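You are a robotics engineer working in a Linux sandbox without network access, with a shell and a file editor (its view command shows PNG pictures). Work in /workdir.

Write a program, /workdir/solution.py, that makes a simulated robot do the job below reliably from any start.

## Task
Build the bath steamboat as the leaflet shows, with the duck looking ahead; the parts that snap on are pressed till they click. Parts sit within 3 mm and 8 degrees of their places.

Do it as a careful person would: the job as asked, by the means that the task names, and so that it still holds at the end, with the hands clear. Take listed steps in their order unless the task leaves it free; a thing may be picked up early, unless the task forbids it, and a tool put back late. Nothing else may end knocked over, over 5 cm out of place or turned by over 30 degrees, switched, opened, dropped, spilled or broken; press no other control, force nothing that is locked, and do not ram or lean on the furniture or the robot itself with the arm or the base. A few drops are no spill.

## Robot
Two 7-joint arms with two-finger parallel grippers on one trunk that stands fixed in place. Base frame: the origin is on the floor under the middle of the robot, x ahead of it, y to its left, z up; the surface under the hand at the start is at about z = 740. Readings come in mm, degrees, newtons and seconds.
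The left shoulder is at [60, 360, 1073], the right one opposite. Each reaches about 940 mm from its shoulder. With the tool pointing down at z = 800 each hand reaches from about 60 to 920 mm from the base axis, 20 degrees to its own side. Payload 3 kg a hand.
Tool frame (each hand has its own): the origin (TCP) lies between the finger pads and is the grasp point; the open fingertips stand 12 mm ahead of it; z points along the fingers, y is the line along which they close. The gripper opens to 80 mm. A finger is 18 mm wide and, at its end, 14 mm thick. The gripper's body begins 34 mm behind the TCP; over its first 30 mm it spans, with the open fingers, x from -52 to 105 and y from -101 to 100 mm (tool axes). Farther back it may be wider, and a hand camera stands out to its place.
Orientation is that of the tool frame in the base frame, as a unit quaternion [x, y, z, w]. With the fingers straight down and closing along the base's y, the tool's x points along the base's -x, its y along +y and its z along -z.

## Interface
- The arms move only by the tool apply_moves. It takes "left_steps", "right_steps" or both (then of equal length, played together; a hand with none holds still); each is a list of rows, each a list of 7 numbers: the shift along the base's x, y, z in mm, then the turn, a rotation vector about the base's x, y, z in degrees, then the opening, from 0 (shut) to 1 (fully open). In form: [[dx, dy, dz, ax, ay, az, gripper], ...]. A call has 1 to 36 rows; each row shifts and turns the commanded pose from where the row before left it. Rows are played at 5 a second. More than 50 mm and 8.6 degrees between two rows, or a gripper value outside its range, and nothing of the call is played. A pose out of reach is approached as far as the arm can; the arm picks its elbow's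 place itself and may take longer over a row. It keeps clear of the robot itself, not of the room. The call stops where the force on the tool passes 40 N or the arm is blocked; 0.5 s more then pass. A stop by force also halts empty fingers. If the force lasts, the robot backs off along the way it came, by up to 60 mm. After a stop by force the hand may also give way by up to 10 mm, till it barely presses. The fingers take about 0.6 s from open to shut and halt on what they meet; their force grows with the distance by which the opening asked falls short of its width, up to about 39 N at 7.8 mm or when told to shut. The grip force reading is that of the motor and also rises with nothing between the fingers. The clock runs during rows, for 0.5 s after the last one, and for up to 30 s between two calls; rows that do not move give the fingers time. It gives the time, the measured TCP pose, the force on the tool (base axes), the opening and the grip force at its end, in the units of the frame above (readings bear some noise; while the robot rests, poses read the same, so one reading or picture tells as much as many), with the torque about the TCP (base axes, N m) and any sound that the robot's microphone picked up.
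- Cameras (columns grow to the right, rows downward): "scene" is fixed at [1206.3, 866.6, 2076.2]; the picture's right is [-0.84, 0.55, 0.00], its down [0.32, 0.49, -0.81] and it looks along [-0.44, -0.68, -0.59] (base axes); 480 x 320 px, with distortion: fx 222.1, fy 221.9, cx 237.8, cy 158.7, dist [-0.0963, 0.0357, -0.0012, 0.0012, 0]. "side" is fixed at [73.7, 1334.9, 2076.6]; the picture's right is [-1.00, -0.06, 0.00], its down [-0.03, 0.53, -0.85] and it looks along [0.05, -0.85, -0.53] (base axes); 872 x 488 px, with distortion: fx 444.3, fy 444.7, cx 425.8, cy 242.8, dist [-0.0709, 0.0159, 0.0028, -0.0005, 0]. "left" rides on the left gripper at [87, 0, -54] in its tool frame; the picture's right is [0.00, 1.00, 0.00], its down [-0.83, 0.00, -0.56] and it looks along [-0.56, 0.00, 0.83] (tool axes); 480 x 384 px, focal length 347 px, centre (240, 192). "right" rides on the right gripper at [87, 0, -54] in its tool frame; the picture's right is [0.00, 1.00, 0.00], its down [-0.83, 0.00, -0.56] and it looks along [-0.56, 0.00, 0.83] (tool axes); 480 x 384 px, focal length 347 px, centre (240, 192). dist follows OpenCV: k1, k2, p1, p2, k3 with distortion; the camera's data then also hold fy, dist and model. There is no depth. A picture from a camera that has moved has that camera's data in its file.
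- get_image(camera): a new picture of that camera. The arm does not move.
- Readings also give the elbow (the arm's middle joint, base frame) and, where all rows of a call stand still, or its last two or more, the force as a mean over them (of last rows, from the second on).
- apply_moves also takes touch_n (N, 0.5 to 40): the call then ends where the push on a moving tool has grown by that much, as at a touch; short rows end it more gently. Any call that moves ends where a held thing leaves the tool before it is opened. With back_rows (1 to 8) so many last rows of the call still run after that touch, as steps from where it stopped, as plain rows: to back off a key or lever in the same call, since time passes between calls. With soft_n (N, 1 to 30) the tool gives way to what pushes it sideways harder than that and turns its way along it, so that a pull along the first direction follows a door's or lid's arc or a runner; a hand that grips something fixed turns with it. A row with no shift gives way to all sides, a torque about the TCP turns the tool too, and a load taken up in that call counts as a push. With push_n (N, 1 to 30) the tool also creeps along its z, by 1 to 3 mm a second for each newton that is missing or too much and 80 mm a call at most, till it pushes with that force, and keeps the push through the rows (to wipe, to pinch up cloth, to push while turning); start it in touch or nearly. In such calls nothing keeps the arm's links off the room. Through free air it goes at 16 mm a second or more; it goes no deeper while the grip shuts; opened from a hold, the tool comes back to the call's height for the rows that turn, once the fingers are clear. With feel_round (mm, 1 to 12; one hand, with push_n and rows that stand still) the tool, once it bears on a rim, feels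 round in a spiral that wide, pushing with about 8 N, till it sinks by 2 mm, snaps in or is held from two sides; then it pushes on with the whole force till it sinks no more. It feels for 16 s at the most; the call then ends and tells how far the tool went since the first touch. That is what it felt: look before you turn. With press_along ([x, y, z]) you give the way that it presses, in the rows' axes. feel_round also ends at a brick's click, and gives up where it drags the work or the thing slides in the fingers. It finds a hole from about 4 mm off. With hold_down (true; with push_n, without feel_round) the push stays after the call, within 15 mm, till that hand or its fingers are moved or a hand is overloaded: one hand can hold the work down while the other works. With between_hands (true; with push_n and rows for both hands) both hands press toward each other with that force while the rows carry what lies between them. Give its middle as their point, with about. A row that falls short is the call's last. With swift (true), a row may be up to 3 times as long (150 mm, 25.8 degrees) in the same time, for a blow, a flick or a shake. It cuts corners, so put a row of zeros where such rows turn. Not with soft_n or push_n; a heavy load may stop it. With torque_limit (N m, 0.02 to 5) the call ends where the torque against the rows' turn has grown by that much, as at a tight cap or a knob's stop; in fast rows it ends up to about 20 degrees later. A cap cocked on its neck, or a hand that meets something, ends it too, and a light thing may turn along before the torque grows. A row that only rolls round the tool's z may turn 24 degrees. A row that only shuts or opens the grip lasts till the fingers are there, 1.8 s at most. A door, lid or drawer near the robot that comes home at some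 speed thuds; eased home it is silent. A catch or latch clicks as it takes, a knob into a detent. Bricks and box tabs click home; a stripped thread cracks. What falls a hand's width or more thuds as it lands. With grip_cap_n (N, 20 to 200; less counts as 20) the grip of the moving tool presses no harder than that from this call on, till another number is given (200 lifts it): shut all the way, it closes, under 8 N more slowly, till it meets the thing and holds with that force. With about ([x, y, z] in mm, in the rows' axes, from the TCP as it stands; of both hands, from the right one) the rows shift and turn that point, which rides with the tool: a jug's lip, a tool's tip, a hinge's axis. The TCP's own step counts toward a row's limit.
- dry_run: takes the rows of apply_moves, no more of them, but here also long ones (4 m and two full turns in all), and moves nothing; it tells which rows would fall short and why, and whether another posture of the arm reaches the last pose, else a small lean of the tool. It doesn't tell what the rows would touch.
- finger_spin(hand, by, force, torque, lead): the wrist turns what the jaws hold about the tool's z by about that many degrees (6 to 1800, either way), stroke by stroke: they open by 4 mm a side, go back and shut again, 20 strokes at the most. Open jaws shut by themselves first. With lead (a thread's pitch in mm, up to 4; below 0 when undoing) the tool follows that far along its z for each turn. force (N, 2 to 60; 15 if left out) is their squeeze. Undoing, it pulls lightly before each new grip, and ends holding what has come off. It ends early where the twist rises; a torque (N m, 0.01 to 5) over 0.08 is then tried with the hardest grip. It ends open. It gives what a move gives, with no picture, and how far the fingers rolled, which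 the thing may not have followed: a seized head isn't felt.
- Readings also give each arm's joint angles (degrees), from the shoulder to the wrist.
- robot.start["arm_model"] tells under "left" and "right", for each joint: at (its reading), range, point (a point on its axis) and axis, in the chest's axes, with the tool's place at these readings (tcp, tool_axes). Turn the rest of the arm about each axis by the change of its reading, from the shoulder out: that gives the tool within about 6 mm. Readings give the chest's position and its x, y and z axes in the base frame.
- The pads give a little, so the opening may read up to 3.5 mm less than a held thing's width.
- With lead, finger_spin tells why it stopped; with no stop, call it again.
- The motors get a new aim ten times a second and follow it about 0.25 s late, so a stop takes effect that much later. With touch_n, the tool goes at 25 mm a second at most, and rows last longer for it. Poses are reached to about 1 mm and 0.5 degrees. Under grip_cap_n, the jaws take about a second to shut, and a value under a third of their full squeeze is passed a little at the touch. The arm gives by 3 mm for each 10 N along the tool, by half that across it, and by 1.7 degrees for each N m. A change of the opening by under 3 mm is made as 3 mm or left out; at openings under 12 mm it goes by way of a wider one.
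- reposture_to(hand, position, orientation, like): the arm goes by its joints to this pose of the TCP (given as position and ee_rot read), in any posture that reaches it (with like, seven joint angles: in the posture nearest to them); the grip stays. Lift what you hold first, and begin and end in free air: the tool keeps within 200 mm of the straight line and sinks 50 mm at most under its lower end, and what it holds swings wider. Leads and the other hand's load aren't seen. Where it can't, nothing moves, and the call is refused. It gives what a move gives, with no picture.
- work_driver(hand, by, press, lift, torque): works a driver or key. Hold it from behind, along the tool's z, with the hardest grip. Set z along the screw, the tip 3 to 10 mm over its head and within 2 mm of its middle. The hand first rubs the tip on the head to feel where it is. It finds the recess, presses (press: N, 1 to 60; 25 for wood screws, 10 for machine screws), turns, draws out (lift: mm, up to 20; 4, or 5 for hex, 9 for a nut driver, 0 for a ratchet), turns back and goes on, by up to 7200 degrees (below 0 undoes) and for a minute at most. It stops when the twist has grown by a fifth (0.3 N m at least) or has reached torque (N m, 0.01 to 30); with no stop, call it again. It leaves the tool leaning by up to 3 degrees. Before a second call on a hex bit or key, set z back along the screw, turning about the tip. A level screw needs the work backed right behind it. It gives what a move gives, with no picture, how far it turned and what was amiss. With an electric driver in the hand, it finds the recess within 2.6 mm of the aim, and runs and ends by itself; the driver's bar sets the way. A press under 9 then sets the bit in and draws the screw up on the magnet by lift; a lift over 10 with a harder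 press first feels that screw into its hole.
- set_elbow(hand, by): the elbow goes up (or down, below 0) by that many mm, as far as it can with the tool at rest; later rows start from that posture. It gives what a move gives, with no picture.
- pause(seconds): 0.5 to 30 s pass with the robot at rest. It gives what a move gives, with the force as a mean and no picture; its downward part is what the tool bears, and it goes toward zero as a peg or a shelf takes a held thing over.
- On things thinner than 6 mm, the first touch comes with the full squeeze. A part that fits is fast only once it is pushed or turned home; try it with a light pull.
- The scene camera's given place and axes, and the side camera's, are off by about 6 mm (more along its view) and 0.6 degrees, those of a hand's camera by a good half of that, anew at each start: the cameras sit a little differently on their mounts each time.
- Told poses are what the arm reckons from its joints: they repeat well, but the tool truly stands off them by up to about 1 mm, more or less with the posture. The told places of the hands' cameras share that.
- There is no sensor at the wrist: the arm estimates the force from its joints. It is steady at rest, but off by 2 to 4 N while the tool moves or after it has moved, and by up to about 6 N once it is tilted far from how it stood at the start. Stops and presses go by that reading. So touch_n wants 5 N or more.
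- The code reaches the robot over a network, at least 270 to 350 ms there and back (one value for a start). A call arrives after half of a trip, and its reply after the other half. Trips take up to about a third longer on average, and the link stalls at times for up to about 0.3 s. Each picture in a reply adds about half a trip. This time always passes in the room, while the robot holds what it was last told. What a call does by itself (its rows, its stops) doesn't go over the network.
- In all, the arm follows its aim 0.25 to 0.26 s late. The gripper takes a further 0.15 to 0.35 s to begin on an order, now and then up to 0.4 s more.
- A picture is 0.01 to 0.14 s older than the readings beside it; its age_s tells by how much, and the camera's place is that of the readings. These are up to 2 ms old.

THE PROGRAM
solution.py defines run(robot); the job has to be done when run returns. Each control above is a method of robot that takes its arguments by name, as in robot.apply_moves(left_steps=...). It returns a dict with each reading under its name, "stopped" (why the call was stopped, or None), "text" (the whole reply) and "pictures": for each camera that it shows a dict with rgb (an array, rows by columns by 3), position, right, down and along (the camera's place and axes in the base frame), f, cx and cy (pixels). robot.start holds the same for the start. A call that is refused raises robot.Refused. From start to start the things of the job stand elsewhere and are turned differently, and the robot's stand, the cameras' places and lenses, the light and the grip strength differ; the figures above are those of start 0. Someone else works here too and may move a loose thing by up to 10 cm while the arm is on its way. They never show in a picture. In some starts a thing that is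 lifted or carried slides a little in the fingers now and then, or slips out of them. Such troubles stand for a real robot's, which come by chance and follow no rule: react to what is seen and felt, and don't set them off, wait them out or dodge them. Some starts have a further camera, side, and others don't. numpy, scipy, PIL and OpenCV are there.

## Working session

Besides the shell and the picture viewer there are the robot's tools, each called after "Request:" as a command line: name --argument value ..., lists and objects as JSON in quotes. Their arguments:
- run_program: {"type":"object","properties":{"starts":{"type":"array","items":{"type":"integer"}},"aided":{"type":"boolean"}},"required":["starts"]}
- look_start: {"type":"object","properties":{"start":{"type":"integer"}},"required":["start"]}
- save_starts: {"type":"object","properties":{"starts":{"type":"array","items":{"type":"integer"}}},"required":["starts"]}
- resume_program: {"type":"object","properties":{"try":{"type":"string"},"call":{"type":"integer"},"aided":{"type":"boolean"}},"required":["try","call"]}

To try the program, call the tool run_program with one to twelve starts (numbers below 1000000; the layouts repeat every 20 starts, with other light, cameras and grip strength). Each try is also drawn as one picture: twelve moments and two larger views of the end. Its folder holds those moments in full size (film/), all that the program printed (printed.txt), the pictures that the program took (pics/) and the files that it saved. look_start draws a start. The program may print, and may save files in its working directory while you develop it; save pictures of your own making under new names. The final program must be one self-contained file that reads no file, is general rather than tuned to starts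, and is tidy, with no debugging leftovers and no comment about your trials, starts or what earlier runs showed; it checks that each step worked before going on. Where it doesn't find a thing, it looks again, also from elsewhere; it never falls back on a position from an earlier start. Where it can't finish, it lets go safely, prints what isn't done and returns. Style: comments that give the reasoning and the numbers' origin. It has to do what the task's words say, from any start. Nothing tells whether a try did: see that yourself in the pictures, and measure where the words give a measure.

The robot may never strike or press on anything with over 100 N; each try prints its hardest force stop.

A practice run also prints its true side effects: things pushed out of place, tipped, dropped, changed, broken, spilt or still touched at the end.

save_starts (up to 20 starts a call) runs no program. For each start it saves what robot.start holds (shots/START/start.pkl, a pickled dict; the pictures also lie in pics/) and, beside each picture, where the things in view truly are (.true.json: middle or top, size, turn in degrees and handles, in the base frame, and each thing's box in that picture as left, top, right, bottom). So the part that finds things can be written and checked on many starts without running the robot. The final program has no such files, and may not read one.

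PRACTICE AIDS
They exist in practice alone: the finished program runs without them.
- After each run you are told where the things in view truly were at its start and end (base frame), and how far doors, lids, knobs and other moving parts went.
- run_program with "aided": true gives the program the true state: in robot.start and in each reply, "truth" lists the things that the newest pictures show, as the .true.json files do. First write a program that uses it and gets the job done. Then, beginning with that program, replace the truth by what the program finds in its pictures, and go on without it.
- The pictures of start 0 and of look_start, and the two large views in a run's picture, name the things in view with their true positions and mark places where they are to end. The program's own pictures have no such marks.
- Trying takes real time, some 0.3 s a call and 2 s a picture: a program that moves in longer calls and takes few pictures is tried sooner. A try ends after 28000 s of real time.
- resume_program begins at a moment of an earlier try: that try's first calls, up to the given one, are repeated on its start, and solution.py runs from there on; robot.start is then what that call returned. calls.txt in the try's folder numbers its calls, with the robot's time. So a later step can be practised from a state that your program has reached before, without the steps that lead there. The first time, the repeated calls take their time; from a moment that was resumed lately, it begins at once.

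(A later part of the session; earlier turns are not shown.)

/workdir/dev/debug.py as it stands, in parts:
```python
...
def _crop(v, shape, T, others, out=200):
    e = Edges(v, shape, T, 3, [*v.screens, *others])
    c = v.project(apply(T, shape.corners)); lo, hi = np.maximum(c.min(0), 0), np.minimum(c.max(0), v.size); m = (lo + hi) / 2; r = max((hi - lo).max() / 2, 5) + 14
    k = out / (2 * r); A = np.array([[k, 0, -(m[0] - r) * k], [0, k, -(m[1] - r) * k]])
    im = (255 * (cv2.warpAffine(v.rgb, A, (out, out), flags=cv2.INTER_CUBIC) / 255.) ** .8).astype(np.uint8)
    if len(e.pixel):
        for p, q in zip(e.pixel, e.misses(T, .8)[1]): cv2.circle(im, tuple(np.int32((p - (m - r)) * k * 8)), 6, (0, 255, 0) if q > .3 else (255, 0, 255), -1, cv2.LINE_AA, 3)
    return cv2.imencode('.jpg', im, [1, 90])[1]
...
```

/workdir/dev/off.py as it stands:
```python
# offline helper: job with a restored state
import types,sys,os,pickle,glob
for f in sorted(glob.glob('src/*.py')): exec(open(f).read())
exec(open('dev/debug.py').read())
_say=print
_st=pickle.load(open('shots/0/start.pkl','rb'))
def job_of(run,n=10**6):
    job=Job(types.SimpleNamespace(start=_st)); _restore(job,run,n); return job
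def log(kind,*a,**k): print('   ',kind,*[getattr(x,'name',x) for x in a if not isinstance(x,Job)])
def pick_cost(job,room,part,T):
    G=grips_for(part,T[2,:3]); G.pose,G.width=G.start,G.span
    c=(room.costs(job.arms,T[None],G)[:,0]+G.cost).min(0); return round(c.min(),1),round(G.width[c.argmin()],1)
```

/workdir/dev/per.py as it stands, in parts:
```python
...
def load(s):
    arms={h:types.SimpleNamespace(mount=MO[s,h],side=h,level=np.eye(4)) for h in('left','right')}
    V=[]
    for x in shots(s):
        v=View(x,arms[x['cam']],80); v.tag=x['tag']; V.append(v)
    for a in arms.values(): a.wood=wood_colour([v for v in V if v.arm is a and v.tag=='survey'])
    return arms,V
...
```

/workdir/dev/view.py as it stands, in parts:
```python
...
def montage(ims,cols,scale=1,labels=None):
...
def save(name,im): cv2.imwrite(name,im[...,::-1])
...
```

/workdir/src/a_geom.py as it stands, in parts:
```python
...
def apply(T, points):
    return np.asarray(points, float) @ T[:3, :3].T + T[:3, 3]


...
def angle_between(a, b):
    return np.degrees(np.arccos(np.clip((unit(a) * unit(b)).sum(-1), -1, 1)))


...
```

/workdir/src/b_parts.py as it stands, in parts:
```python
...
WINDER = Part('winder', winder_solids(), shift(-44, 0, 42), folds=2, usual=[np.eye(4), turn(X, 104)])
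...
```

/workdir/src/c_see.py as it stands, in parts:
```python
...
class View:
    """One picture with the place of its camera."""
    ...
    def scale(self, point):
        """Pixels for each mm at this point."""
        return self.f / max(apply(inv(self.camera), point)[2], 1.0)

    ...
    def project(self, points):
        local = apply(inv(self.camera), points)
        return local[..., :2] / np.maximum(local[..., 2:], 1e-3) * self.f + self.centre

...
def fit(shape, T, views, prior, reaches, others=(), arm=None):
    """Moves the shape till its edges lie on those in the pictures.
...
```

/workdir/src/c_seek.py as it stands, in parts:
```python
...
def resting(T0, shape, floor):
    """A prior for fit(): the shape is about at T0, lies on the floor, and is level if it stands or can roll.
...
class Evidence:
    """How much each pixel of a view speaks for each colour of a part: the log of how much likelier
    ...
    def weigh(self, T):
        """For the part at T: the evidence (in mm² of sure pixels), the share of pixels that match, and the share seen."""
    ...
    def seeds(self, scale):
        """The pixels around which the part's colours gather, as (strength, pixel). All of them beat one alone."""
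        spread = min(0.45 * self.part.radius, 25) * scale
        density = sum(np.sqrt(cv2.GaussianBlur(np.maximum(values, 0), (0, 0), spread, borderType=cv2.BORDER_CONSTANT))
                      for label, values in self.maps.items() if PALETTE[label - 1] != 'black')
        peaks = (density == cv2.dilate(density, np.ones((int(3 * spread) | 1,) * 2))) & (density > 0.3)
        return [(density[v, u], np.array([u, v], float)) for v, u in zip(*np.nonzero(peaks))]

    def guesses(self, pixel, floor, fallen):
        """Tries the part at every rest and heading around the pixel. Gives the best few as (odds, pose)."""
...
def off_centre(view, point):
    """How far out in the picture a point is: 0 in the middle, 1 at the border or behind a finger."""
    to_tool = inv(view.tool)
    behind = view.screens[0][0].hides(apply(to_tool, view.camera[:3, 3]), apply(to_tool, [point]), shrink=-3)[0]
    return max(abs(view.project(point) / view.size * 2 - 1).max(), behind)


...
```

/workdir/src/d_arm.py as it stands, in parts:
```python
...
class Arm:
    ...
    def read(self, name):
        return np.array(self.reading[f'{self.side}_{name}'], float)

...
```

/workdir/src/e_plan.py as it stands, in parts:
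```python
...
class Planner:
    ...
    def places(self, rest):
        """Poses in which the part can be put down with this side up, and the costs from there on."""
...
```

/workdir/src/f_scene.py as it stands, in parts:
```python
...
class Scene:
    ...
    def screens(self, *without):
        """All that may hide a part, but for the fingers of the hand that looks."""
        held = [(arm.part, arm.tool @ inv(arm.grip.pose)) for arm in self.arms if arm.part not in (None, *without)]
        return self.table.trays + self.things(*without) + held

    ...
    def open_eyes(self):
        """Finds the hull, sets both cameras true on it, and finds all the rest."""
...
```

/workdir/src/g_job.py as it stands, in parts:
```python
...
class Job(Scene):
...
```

View /workdir/tmp/v.png

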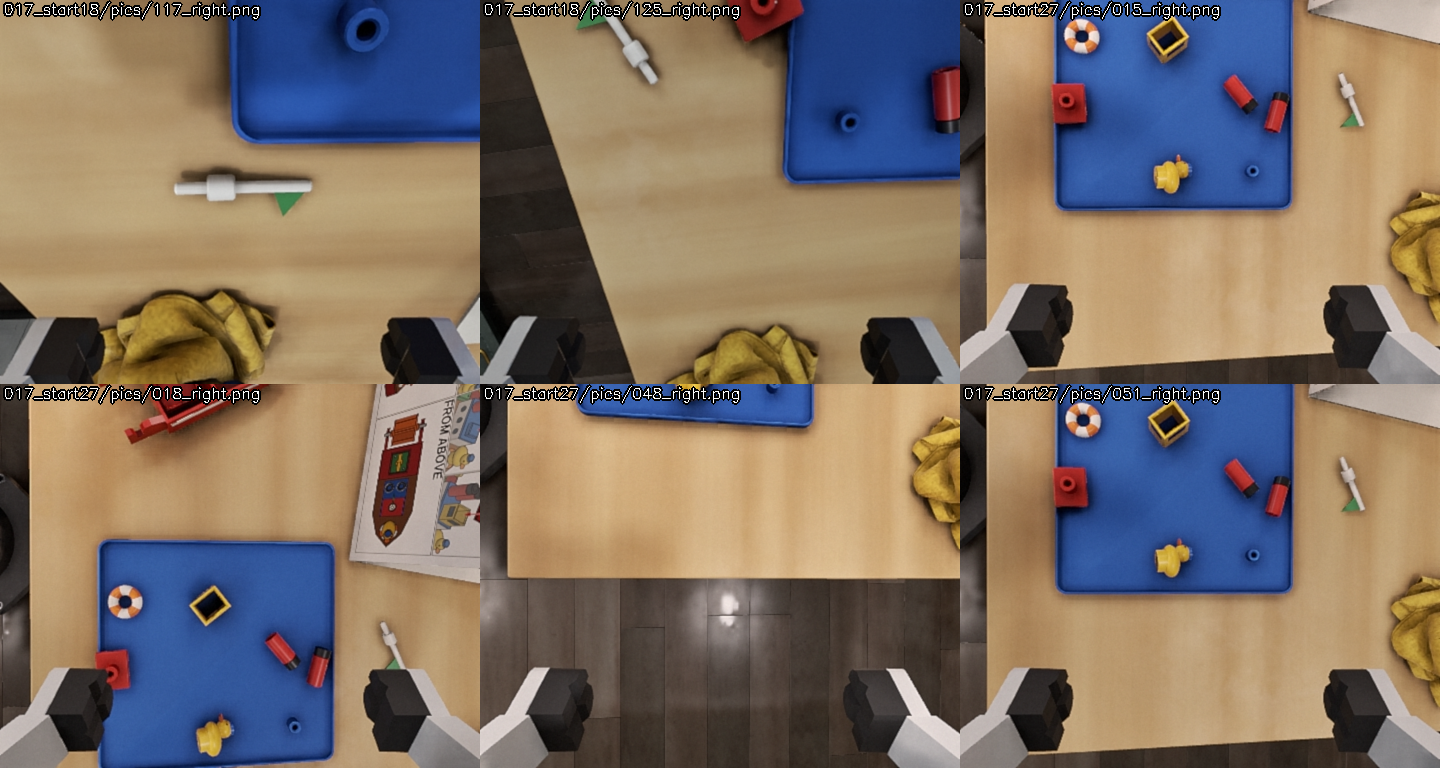

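```bash
cd /workdir && cat runs/017_start27/pics/015_right.json | tr -d ' \n' | cut -c1-400; echo; cat >> dev/off.py <<'E'
import json
def views_of(run,job):
    V=[]
    for f in sorted(glob.glob(run+'/pics/*.png')):
        n,side=os.path.basename(f)[:-4].split('_')
        if n=='000' or side not in('left','right'): continue
        d=json.load(open(f[:-4]+'.json')); d['rgb']=cv2.imread(f)[...,::-1].copy()
        v=View(d,job.arms[side=='right'],80); v.n=int(n); V.append(v)
    return V
def eyes(run):
    """open_eyes on the recorded pictures"""
    job=Job(types.SimpleNamespace(start=_st)); V=views_of(run,job); it=iter(V)
    job.fly=lambda *a:None
    for a in job.arms: a.look=lambda:next(it)
    job.find_lost=lambda:None
    job.open_eyes(); return job,V
E
cat > dev/t3.py <<'E'
exec(open('dev/off.py').read())
job,V=eyes('runs/017_start27')
print([p.name for p in _ALL if p not in job.places], [a.wood for a in job.arms])
for p,T in job.places.items(): print(p.name,apply(T,p.middle),round(angle_between(T[:3,2],Z)))
pickle.dump(1,open('/dev/null','wb'))
E
python dev/t3.py
```

```text
{"position":[689.7,-288.8,1139.5],"right":[0.9924,-0.0002,0.1234],"down":[-0.0011,-1.0,0.0076],"along":[0.1233,-0.0077,-0.9923],"f":347.2,"cx":240.0,"cy":192.0,"age_s":0.031}

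['winder'] [array([196., 162., 117.]), array([194., 160., 115.])]
hull [704.3 136.6 760. ] 0
deck [635.8 401.3 759.8] 0
cabin [783.2 356.9 764.7] 0
wheel [782.  466.9 770.4] 90
motor [707.9 381.1 767.7] 0
duck [ 708.7 -275.   756.4] 102
wheelhouse [ 701.8 -128.   758.4] 0
roof [ 596.2 -199.4  756. ] 0
ring [ 608.6 -124.5  749.4] 0
stack [ 786.2 -183.1  753.1] 90
stack [ 829.5 -202.4  753.2] 90
ballast [551.  402.6 748.3] 1
mast [ 917.8 -186.7  744.9] 93
```

```bash
cd /workdir && cat > dev/t3.py <<'E'
exec(open('dev/off.py').read())
sys.path.insert(0,'dev'); from view import montage,save
job,V=eyes('runs/017_start27')
part=WINDER; spot=np.array([750,286,750.]); others=job.screens(part); ims=[]
for v in V:
    if off_centre(v,spot)<.9 and v.arm.side=='left' and v.n not in(30,33,36):
        ev=Evidence(v,part,others,v.scale(spot)); px=v.project(spot)
        G=ev.guesses(px,job.floor,True)
        sd=sorted(ev.seeds(v.scale(spot)),key=lambda s:-s[0]); print(v.n,'seeds',[(round(float(d),2),round(float(np.linalg.norm(p-px)))) for d,p in sd[:5]], round(off_centre(v,spot),2))
        for odds,T in G[:4]:
            T,e=fit(part,T,[v],resting(T,part,job.floor),(3+part.radius/12,4,2.5,1.5),others)
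            print('  ',odds,apply(T,part.middle),round(angle_between(T[:3,2],Z)),e*100,np.array(ev.weigh(T))*[1,100,100])
            ims.append(cv2.imdecode(_crop(v,part,T,others),1))
save('tmp/v.png',montage(ims,6,1))
E
python dev/t3.py
```

```text
6 seeds [(0.62, 6), (0.53, 218), (0.41, 201)] 0.06
   1.0 [749.9 294.2 757.4] 0 [36.9] [ 97.1  62.4 100. ]
   1.0 [750.6 294.1 757.4] 0 [43.5] [ 65.3  58.9 100. ]
   1.0 [750.5 294.1 757.4] 0 [42.8] [ 70.6  60.  100. ]
   0.35 [741.2 291.7 760.4] 85 [46.8] [ 74.5  59.7 100. ]
9 seeds [(0.82, 1), (0.52, 274), (0.5, 213), (0.5, 328), (0.49, 327)] 0.86
   1.0 [749.9 287.2 750.7] 107 [73.5] [589.7  95.1  95.2]
   1.0 [751.  284.7 750.3] 103 [47.9] [520.8  93.4  91.9]
   1.0 [748.4 284.  750.9] 93 [51.5] [525.9  93.6  92. ]
   1.0 [753.8 280.1 757.4] 0 [40.1] [356.8  91.5  90.1]
41 seeds [(0.62, 6), (0.52, 217), (0.39, 200)] 0.05
   1.0 [750.  294.3 757.4] 0 [36.9] [ 85.   61.9 100. ]
   1.0 [750.3 293.6 757.4] 0 [41.7] [ 65.8  59.3 100. ]
   0.35 [741.5 291.1 760.8] 88 [47.8] [ 93.7  62.7 100. ]
   0.35 [756.3 292.7 759.2] 74 [39.] [ 54.9  56.5 100. ]
44 seeds [(0.81, 1), (0.52, 272), (0.51, 212), (0.51, 325), (0.51, 326)] 0.86
   1.0 [749.7 287.3 750.1] 106 [74.7] [589.7  96.4  94.3]
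   1.0 [750.4 284.8 750.3] 102 [48.4] [521.5  93.5  92.2]
   1.0 [748.5 284.3 750.9] 92 [51.6] [520.8  93.3  92.5]
   1.0 [752.8 280.9 757.4] 0 [38.5] [368.1  92.3  91.3]
```

View /workdir/tmp/v.png

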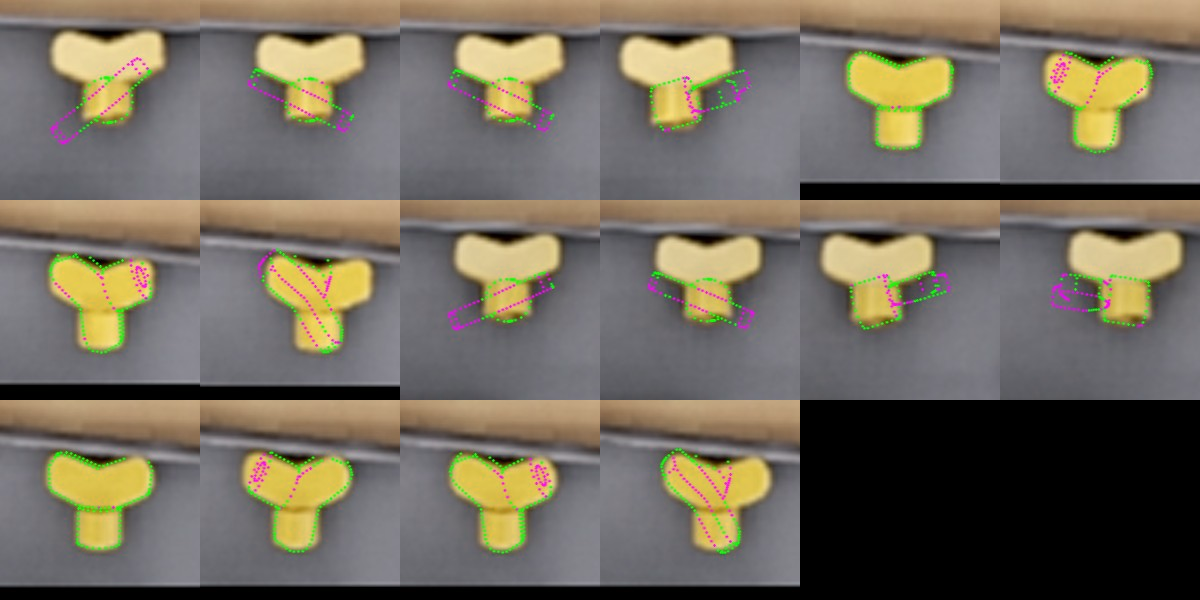

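```bash
cd /workdir; wc -l src/*; cat build.sh; cat src/a_geom.py src/b_parts.py
```

```text
   209 src/a_geom.py
   218 src/b_parts.py
   224 src/c_see.py
   118 src/c_seek.py
   138 src/c_table.py
   173 src/d_arm.py
   440 src/e_plan.py
   239 src/f_scene.py
   227 src/g_job.py
  1986 total
#!/bin/sh
# build.sh dev [extra files] | build.sh final
if [ "$1" = final ]; then cat src/*.py | grep -v '^ *log(' > solution.py
else shift; cat src/*.py "$@" dev/debug.py > solution.py; fi
python -m py_compile solution.py && wc -l solution.py
import collections
import functools
import itertools

import cv2
import numpy as np
from scipy.spatial import ConvexHull
from scipy.spatial.transform import Rotation

# ======================================================================================
# Poses (4 x 4 matrices, mm and degrees) and shapes made of convex solids
# ======================================================================================

X, Y, Z = np.eye(3)


def unit(v):
    v = np.asarray(v, float)
    return v / np.maximum(np.linalg.norm(v, axis=-1, keepdims=True), 1e-12)


def pose(place=(0, 0, 0), axes=None):
    T = np.eye(4)
    T[:3, 3] = place
    if axes is not None:
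        T[:3, :3] = axes
    return T


def shift(x=0.0, y=0.0, z=0.0):
    return pose((x, y, z))


def turn(axis, degrees):
    return pose(axes=Rotation.from_rotvec(unit(axis) * degrees, degrees=True).as_matrix())


def inv(T):
    return pose(-T[:3, :3].T @ T[:3, 3], T[:3, :3].T)


def apply(T, points):
    return np.asarray(points, float) @ T[:3, :3].T + T[:3, 3]


def rotvec(T):
    return Rotation.from_matrix(T[..., :3, :3]).as_rotvec(degrees=True)


def nudge(T, step):
    """T, shifted by step[:3] and turned by the rotation vector step[3:] about its own origin."""
    return pose(T[:3, 3] + step[:3], Rotation.from_rotvec(step[3:], degrees=True).as_matrix() @ T[:3, :3])


def difference(A, B):
    """The step that nudges B onto A."""
    return np.r_[A[:3, 3] - B[:3, 3], rotvec(A @ inv(B))]


def gap(A, B):
    """How far two poses are apart: (mm, degrees)."""
    step = difference(A, B)
    return np.linalg.norm(step[:3]), np.linalg.norm(step[3:])


def angle_between(a, b):
    return np.degrees(np.arccos(np.clip((unit(a) * unit(b)).sum(-1), -1, 1)))


def heading(v):
    return np.degrees(np.arctan2(v[1], v[0]))


def box(xs, ys, zs):
    return np.array(list(itertools.product(xs, ys, zs)), float)


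def prism(outline, zs):
    return np.array([(x, y, z) for z in zs for x, y in outline], float)


def block(half_x, half_y, height, chamfer):
    """A box that stands on the origin, with all its edges chamfered."""
    return np.vstack([box((-half_x + a, half_x - a), (-half_y + b, half_y - b), (c, height - c))
                      for a, b, c in chamfer * (1 - np.eye(3))])


def plate(outline, ys):
    """A prism along y; its outline is given as (x, z)."""
    return prism(outline, ys)[:, [0, 2, 1]]


def oblong(x, half_x, half_y):
    return [(x - half_x, -half_y), (x + half_x, -half_y), (x + half_x, half_y), (x - half_x, half_y)]


def inset(outline, by):
    """A convex, counter-clockwise outline with each of its sides moved inward."""
    along = unit(np.roll(outline, -1, 0) - np.array(outline))
    inward = along[:, ::-1] * [-1, 1]
    before = np.roll(inward, 1, 0)
    return outline + by * (inward + before) / (1 + (inward * before).sum(1))[:, None]


def walls(colour, outline, thick, zs):
    inner = inset(outline, thick)
    return [(colour, prism([outline[k - 1], outline[k], inner[k], inner[k - 1]], zs)) for k in range(len(outline))]


def lathe(*profile, at=(0, 0), sides=20):
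    """A solid of revolution about z through the (radius, z) points of its profile."""
    a = np.arange(sides) * 2 * np.pi / sides
    grow = 1 + (np.pi / sides) ** 2 / 3          # the polygon gets the circle's mean width
    return np.vstack([np.c_[at[0] + r * grow * np.cos(a), at[1] + r * grow * np.sin(a), np.full(sides, z)]
                      for r, z in profile])


def rod(radius, z0, z1, **options):
    return lathe((radius, z0), (radius, z1), **options)


def egg(centre, radii, bands=10):
    up = (np.arange(bands) + 0.5) * np.pi / bands
    ball = lathe(*zip(np.sin(up), np.cos(up)), sides=2 * bands)
    return ball * (1 + (np.pi / 2 / bands) ** 2 / 3) * radii + centre


class Shape:
    """A rigid thing: convex solids, each given as (colour, corner points).

    The solids numbered in `vague` only stand in for finer detail, so their edges are not used."""
    samples = 500                # about so many points of its edges are looked at in a picture

    def __init__(self, solids, spacing=1.5, vague=()):
        self.colours = [colour for colour, _ in solids]
        self.solids = [np.asarray(points, float) for _, points in solids]
        self.corners = np.vstack(self.solids)
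        self.centres = np.array([points.mean(0) for points in self.solids])
        self.splits = np.cumsum([len(points) for points in self.solids])[:-1]
        planes, edges, first = [], [], 0
        for k, points in enumerate(self.solids):
            hull = ConvexHull(points)
            _, some, face_of = np.unique(np.round(hull.equations, 4) + 0.0, axis=0,
                                         return_index=True, return_inverse=True)
            base = sum(map(len, planes))
            planes.append(hull.equations[some])
            for i, neighbours in enumerate(hull.neighbors):
                for corner, j in enumerate(neighbours):
                    if i < j and face_of[i] != face_of[j] and k not in vague:
                        ends = first + np.delete(hull.simplices[i], corner)
                        edges.append((*ends, base + face_of[i], base + face_of[j], k))
            first += len(points)
        self.plane_start = np.cumsum([0] + [len(p) for p in planes])[:-1]
        self.planes = np.vstack(planes)
        self.middle = (self.corners.min(0) + self.corners.max(0)) / 2
        self.radius = np.linalg.norm(self.corners - self.middle, axis=1).max()
        self._sample_edges(np.array(edges), spacing)

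    def _sample_edges(self, edges, spacing):
        a, b = self.corners[edges[:, 0]], self.corners[edges[:, 1]]
        length = np.linalg.norm(b - a, axis=1)
        count = np.maximum(1, np.round(length / spacing)).astype(int)
        which = np.repeat(np.arange(len(edges)), count)
        part = np.concatenate([(np.arange(n) + 0.5) / n for n in count])
        points = a[which] + (b - a)[which] * part[:, None]
        n1, n2 = self.planes[edges[which, 2], :3], self.planes[edges[which, 3], :3]
        solid = edges[which, 4]
        # Where two solids of one colour meet flush, or one is buried in another, no edge shows.
        same = np.equal.outer(self.colours, self.colours)[solid] & (solid[:, None] != np.arange(len(self.solids)))
        sharp = (n1 * n2).sum(1) < 0.8
        def within(offset): return ((self.depths(points + 0.2 * offset) < 0) & same).any(1)
        flush = sharp & (within(n1 - n2) | within(n2 - n1)) & ~within(n1 + n2)
        keep = ~flush & (self.depths(points).min(1) > -0.25)
        self.edge = dict(point=points, along=unit(b - a)[which], n1=n1, n2=n2, sharp=sharp,
                         length=(length / count)[which])
        self.edge = {key: value[keep] for key, value in self.edge.items()}

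    @functools.lru_cache(None)
    def skin(self, spacing):
        """Points all over the surface, about `spacing` apart; corners come first and so are kept."""
        points = [self.corners]
        for solid in self.solids:
            for triangle in solid[ConvexHull(solid).simplices]:
                steps = int(2 * np.ptp(triangle, axis=0).max() / spacing) + 1
                i, j = np.tril_indices(steps + 1)
                points.append(np.c_[j, i - j, steps - i] @ triangle / steps)
        points = np.vstack(points)
        points = points[np.unique(np.round(points / spacing), axis=0, return_index=True)[1]]
        return points[self.depths(points).min(1) > -0.5]

    def depths(self, points):
        """For each point and solid: about how far the point is outside (below 0: inside)."""
        return np.maximum.reduceat(points @ self.planes[:, :3].T + self.planes[:, 3], self.plane_start, axis=1)

    def hides(self, eye, points, shrink=0.12):
        """Which points have one of the solids between them and the eye (all in the shape's frame)."""
        hidden = np.zeros(len(points), bool)
        rays = points - eye
        t = np.clip(rays @ (self.middle - eye) / (rays * rays).sum(1), 0, 1)
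        near = np.linalg.norm(eye + t[:, None] * rays - self.middle, axis=1) < self.radius
        if near.any():
            start = (self.planes[:, :3] @ eye + self.planes[:, 3] + shrink).astype('f')
            rate = (rays[near] @ self.planes[:, :3].T).astype('f')
            rate[rate == 0] = 1e-9
            t = -start / rate
            enter = np.maximum.reduceat(np.where(rate < 0, t, 0), self.plane_start, axis=1)
            leave = np.minimum.reduceat(np.where(rate > 0, t, 1), self.plane_start, axis=1)
            hidden[near] = (np.maximum(enter, 0) < np.minimum(leave, 1)).any(1)
        return hidden
# ======================================================================================
# The kit. All sizes were measured on the parts. Each part has x toward the bow, z up as
# it sits on the boat, and its origin in the middle of its underside (the wheel: of its axle).
# ======================================================================================

TABLE = 740.0                 # the table top's height, as the task gives it
TRAY_FLOOR = 4.0              # above the table
BOTH = (1, -1)


def dot(radius, T):
    """A hole or a window: a dark spot on a face."""
    return 'black', apply(T, rod(radius, -0.3, 0.05, sides=16))


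def bow(stern, shoulder):
    """The outline that hull and deck share."""
    half = [(stern, -40), (shoulder, -40), (shoulder + 39.8, -26)]
    return half + [(shoulder + 64.6, 0)] + [(x, -y) for x, y in half[::-1]]


def hull_solids():
    outline = bow(-76, 54.4)
    solids = [('red', np.vstack([prism(inset(outline, 4), [0]), prism(outline, [6])])),
              *walls('red', outline, 3.1, (6, 34)),
              ('red', box((-14.9, -11.8), (-37, 37), (6, 34))),           # bulkhead
              ('red', prism(oblong(-44, 22.7, 19.6), (6, 12.8))),         # the motor's pocket
              ('red', prism(oblong(29, 28, 13), (6, 10.2)))]              # the ballast's pocket
    for side in BOTH:
        fork = (30 * side, 37 * side)
        solids += [('red', plate([(-119, 18), (-76, 14), (-76, 27), (-119, 27)], fork)),
                   ('red', plate([(-119, 27), (-109.6, 27), (-109.6, 35), (-113, 40), (-119, 40)], fork)),
                   ('red', plate([(-76, 27), (-102.4, 27), (-102.4, 35), (-99, 40), (-91.5, 40), (-76, 34)], fork)),
                   ('white', box((-71.2, 52.5), (39.7 * side, 40.3 * side), (21.3, 27.7)))]
    return solids


def deck_solids():
    outline = bow(-67, 2.3)
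    return [('brown', prism(outline, (5.9, 10))), ('brown', prism(inset(outline, 3.3), (0, 5.9))),
            ('brown', prism(oblong(-28, 31.5, 19.6), (10, 20.9))),
            ('brown', rod(6.9, 10, 20, at=(35, 0))), ('brown', lathe((4, 20), (4, 30), (3, 31), at=(35, 0)))]


def cabin_solids():
    solids = [*walls('white', oblong(0, 35, 23), 3, (0, 26.8)), ('blue', prism(oblong(0, 35, 23), (26.8, 30))),
              ('blue', prism(oblong(18, 10.6, 13.6), (30, 37)))]
    for side in BOTH:
        solids += [('blue', lathe((4.9, 30), (4.9, 40), (3.9, 41), at=(-21, 12 * side)))]
        solids += [dot(4.8, shift(x, 23 * side, 15) @ turn(X, -90 * side)) for x in (-20, 0, 20)]
    return solids


def motor_solids():
    return [('green', block(19, 16, 24, 0.7)), ('steel', rod(5.8, 24, 36)),
            ('steel', lathe((2.9, 36), (2.9, 45), (2, 46)))]


def wheel_solids():
    solids = [('steel', rod(3, -41, 41, sides=12)), ('orange', rod(23, -20, 20))]       # axle, paddles
    for side in BOTH:
        solids += [('orange', rod(26, 20 * side, 23 * side, sides=32)),
                   ('orange', lathe((7, 23 * side), (7, 26.5 * side), (5, 29 * side)))]
    return solids


def ring_solids():
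    around = np.arange(12) * np.pi / 6
    section = np.c_[13 + 5.3 * np.cos(around), np.zeros(12), 5 + 5.15 * np.sin(around)]
    return [('white' if k // 2 % 2 else 'orange', np.vstack([apply(turn(Z, 22.5 * j), section) for j in (k, k + 1)]))
            for k in range(16)]


def duck_solids():
    return [('yellow', rod(12, 0, 12)), ('yellow', egg((-1, 0, 15.4), (18, 13.6, 10.1), 8)),
            ('yellow', egg((7, 0, 29.8), 9.4, 7)), ('blue', rod(6.8, 36.2, 40.6, at=(6.2, 0), sides=14)),
            ('orange', egg((18, 0, 27.8), (5.7, 5.5, 2.1), 5)), dot(4.3, turn(X, 180))]


def winder_solids():
    wing = np.array([(0, 10.9), (7, 11.5), (16.3, 15.8), (17.1, 22.8), (14.7, 26.5), (11, 26.7), (0, 22.7)])
    return [('yellow', rod(6.9, 0, 10.9)), *[('yellow', plate(wing * [side, 1], (-2.5, 2.5))) for side in BOTH],
            dot(3.2, turn(X, 180))]


def house_solids():
    solids = [('black', prism(oblong(0, 10.5, 13.5), (10, 17.7))),         # the shade inside
              *walls('yellow', oblong(0, 14, 17), 3, (0, 27.7))]
    for side in BOTH:
        solids += [('black', box((-8.8, 8.8), (16.7 * side, 17.2 * side), (13.6, 23.4))),
                   ('black', box((13.7 * side, 14.2 * side), (-12, 12), (13.6, 23.4)))]
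    return solids


def roof_solids():
    return [('red', prism(oblong(0, 16.9, 20.9), (6.2, 10))), ('red', prism(oblong(0, 10.6, 13.6), (0, 6.2))),
            ('red', rod(7.9, 10, 23.7)), dot(3.3, shift(z=23.7))]


def stack_solids():
    return [('red', rod(8.6, 0, 34)), ('black', rod(9, 34, 43.8)), dot(5.3, turn(X, 180))]


def mast_solids():
    return [('white', rod(3, 0, 16, sides=14)), ('white', rod(6.4, 16, 29.3)), ('white', rod(3, 29.3, 69.5, sides=14)),
            ('green', plate([(-2, 49.5), (-2, 68), (-26, 59.2)], (-1, 1)))]


def rim_solids(colour):
    outline = [(x * 134.7 - x * 9 * (1 - np.cos(a)), y * 129.7 - y * 9 * (1 - np.sin(a)))
               for x, y in ((1, 1), (-1, 1), (-1, -1), (1, -1)) for a in np.radians([0, 45, 90])[::x * y]]
    return walls(colour, outline, 2.6, (3, 11.6))


def ballast_solids():
    return [('steel', block(25, 10, 16, 1))]


class Part(Shape):
    """A part of the kit.

    seat: its place in the hull's frame. twins: the turns that leave it as it was. rests: the ways it
    can lie, first the `usual` ones and then those in which a fall may leave it."""

    def __init__(self, name, solids, seat, folds=1, flips=False, usual=(np.eye(4),), tumbles=True, vague=()):
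        super().__init__(solids, vague=vague)
        self.name, self.seat, self.round, self.usual = name, seat, folds > 4, len(usual)
        about_middle = [shift(*self.middle * Z) @ turn(X, a) @ shift(*-self.middle * Z) for a in (0, 180)[:1 + flips]]
        self.twins = [turn(Z, 360 * k / folds) @ flip for flip in about_middle for k in range(folds)]
        self.rests = list(usual)
        for rest in [np.eye(4), turn(Y, 90), turn(Y, -90), turn(X, 90), turn(X, -90), turn(X, 180)] * tumbles:
            if all((rest @ twin)[2, :3] @ other[2, :3] < 0.8 for twin in self.twins for other in self.rests):
                self.rests.append(rest)

    def twin_near(self, T, other):
        """Of the poses that look like T, the one that is turned most like the other."""
        return max((T @ twin for twin in self.twins), key=lambda A: (A[:3, :3] * other[:3, :3]).sum())


ROUND = 24                    # a round part is tried every 15 degrees

HULL = Part('hull', hull_solids(), np.eye(4), tumbles=False)
MOTOR = Part('motor', motor_solids(), shift(-44, 0, 6), folds=2)
BALLAST = Part('ballast', ballast_solids(), shift(29, 0, 6), folds=2, flips=True)
WHEEL = Part('wheel', wheel_solids(), shift(-106, 0, 30) @ turn(X, 90), folds=ROUND, flips=True,
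             usual=[turn(X, 90)], tumbles=False, vague=[1])
DECK = Part('deck', deck_solids(), shift(52, 0, 29))
RING = Part('ring', ring_solids(), shift(87, 0, 39), folds=4, tumbles=False)
DUCK = Part('duck', duck_solids(), shift(87, 0, 50), usual=[np.eye(4), turn(X, 100), turn(X, -100)])
WINDER = Part('winder', winder_solids(), shift(-44, 0, 42), folds=2, usual=[np.eye(4), turn(X, 104)])
CABIN = Part('cabin', cabin_solids(), shift(24, 0, 39))
STACKS = [Part('stack', stack_solids(), shift(3, 12 * side, 69), folds=ROUND, usual=[np.eye(4), turn(X, 90)])
          for side in BOTH]
HOUSE = Part('wheelhouse', house_solids(), shift(42, 0, 69), folds=2, vague=[0])
ROOF = Part('roof', roof_solids(), shift(42, 0, 91), folds=2)
MAST = Part('mast', mast_solids(), shift(42, 0, 99), usual=[np.eye(4), turn(X, 95), turn(X, -95)])


@functools.lru_cache(2)
class Boat(Part):
    """The hull with these parts on it, to be looked for and fitted as one."""
    samples = 1200

    def __init__(self, *parts):
        self.parts = HULL, *parts
        Part.__init__(self, 'boat', [(colour, apply(part.seat, solid)) for part in self.parts
                                     for colour, solid in zip(part.colours, part.solids)], np.eye(4), tumbles=False)

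    def _sample_edges(self, *_):
        def seated(part, key):
            values = part.edge[key]
            return values if values.ndim == 1 else values @ part.seat[:3, :3].T + part.seat[:3, 3] * (key == 'point')
        self.edge = {key: np.concatenate([seated(part, key) for part in self.parts]) for key in HULL.edge}


# The trays' rims, each with the peg or socket that it has for a part to stand on.
TRAYS = dict(grey=Shape([*rim_solids('grey'), ('grey', rod(3, 4, 14, at=(-5, -85)))], spacing=4),
             blue=Shape([*rim_solids('blue'), ('blue', rod(7.5, 4, 18.5, at=(85, -85)))], spacing=4))

# The leaflet's steps. Each part goes onto a host, which it overlaps by `depth` mm once it is home.
Step = collections.namedtuple('Step', 'host depth snaps')
STEPS = {MOTOR: Step(HULL, 7, False), BALLAST: Step(HULL, 4.5, False), WHEEL: Step(HULL, 13, False),
         DECK: Step(HULL, 5.5, True), RING: Step(DECK, 21, False), DUCK: Step(DECK, 10, True),
         WINDER: Step(MOTOR, 10, True), CABIN: Step(DECK, 11, True), **dict.fromkeys(STACKS, Step(CABIN, 11, True)),
         HOUSE: Step(CABIN, 7, True), ROOF: Step(HOUSE, 6, True), MAST: Step(ROOF, 14.7, True)}

# Where the pads can take each part: a point between them, the line they close along (None: any line across z),
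# the width there, a cost for second choices, and how far the point is moved toward the hand.
Hold = collections.namedtuple('Hold', 'point across width cost lead', defaults=(0, 0))
HOLDS = {HULL: [Hold((-13.4, 0, 28), X, 3.1)],
         MOTOR: [Hold((0, 0, 20), Y, 32), Hold((0, 0, 20), X, 38, 0.5)],
         BALLAST: [Hold((0, 0, 8), Y, 20, lead=4), Hold((0, 0, 8), X, 50, 1, lead=4), Hold((0, 0, 8), Z, 16, 2, lead=4)],
         WHEEL: [Hold((0, 0, 0), Z, 46, lead=21)],
         DECK: [Hold((-12, 0, 18), Y, 39.2)],
         RING: [Hold((0, 0, 5), None, 36.6)],
         DUCK: [Hold((-1, 0, 15.4), Y, 27.2), Hold((-1, 0, 15.4), X, 36, 0.5), Hold((5, 0, 20.3), Z, 40.6, 1.5)],
         WINDER: [Hold((0, 0, 20), Y, 5), Hold((0, 0, 20), X, 34.2, 1), Hold((0, 0, 4), None, 13.8, 0.5)],
         CABIN: [Hold((0, 0, 25), Y, 46), Hold((0, 0, 25), X, 70, 2)],
         **dict.fromkeys(STACKS, [Hold((0, 0, 10), None, 17.2, 0.2), Hold((0, 0, 33), None, 17.6),
                                  Hold((0, 0, 21.9), Z, 43.8, 1, lead=5)]),
         HOUSE: [Hold((0, 0, 24), Y, 34), Hold((0, 0, 24), X, 28)],
         ROOF: [Hold((0, 0, 8), X, 33.8), Hold((0, 0, 8), Y, 41.8), Hold((0, 0, 19), None, 15.8, 0.5)],
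         MAST: [Hold((0, 0, 21), None, 12.8), Hold((0, 0, 44), Y, 6), Hold((0, 0, 39), None, 6, 1), Hold((0, 0, 5), None, 6, 1)]}


# The gripper in the tool frame, as its cameras show it and within the bounds that the task gives.
def finger_solids(opening, fuller=0.0):
    def section(half_x, inner, outer, z, side):
        return box((-half_x - fuller, half_x + fuller), side * (opening / 2 + np.array([inner - fuller, outer + fuller])), [z])
    return [('black', np.vstack([section(*a, side), section(*b, side)])) for side in BOTH for a, b in (
        [(8.8, 0, 14.5, 12 + fuller), (8.8, 0, 15, -6)], [(9, 6, 15, -6), (10.5, 16, 26, -24)],
        [(11, 10, 26, -24), (11, 10, 26, -36)])]


PALM = Shape([('white', box((-20, 20), (-101, 101), (-34, -135))), ('black', box((-52, -20), (-18, 18), (-46, -81))),
              ('black', plate([(74, -62), (90, -51), (107, -69), (90, -85), (74, -80)], (-15, 15))),      # camera
              ('black', plate([(20, -95), (78, -66), (84, -80), (20, -112)], (-7, 7))),                   # its stalk
              ('white', rod(46, -105, -220, sides=16))], spacing=50)
```

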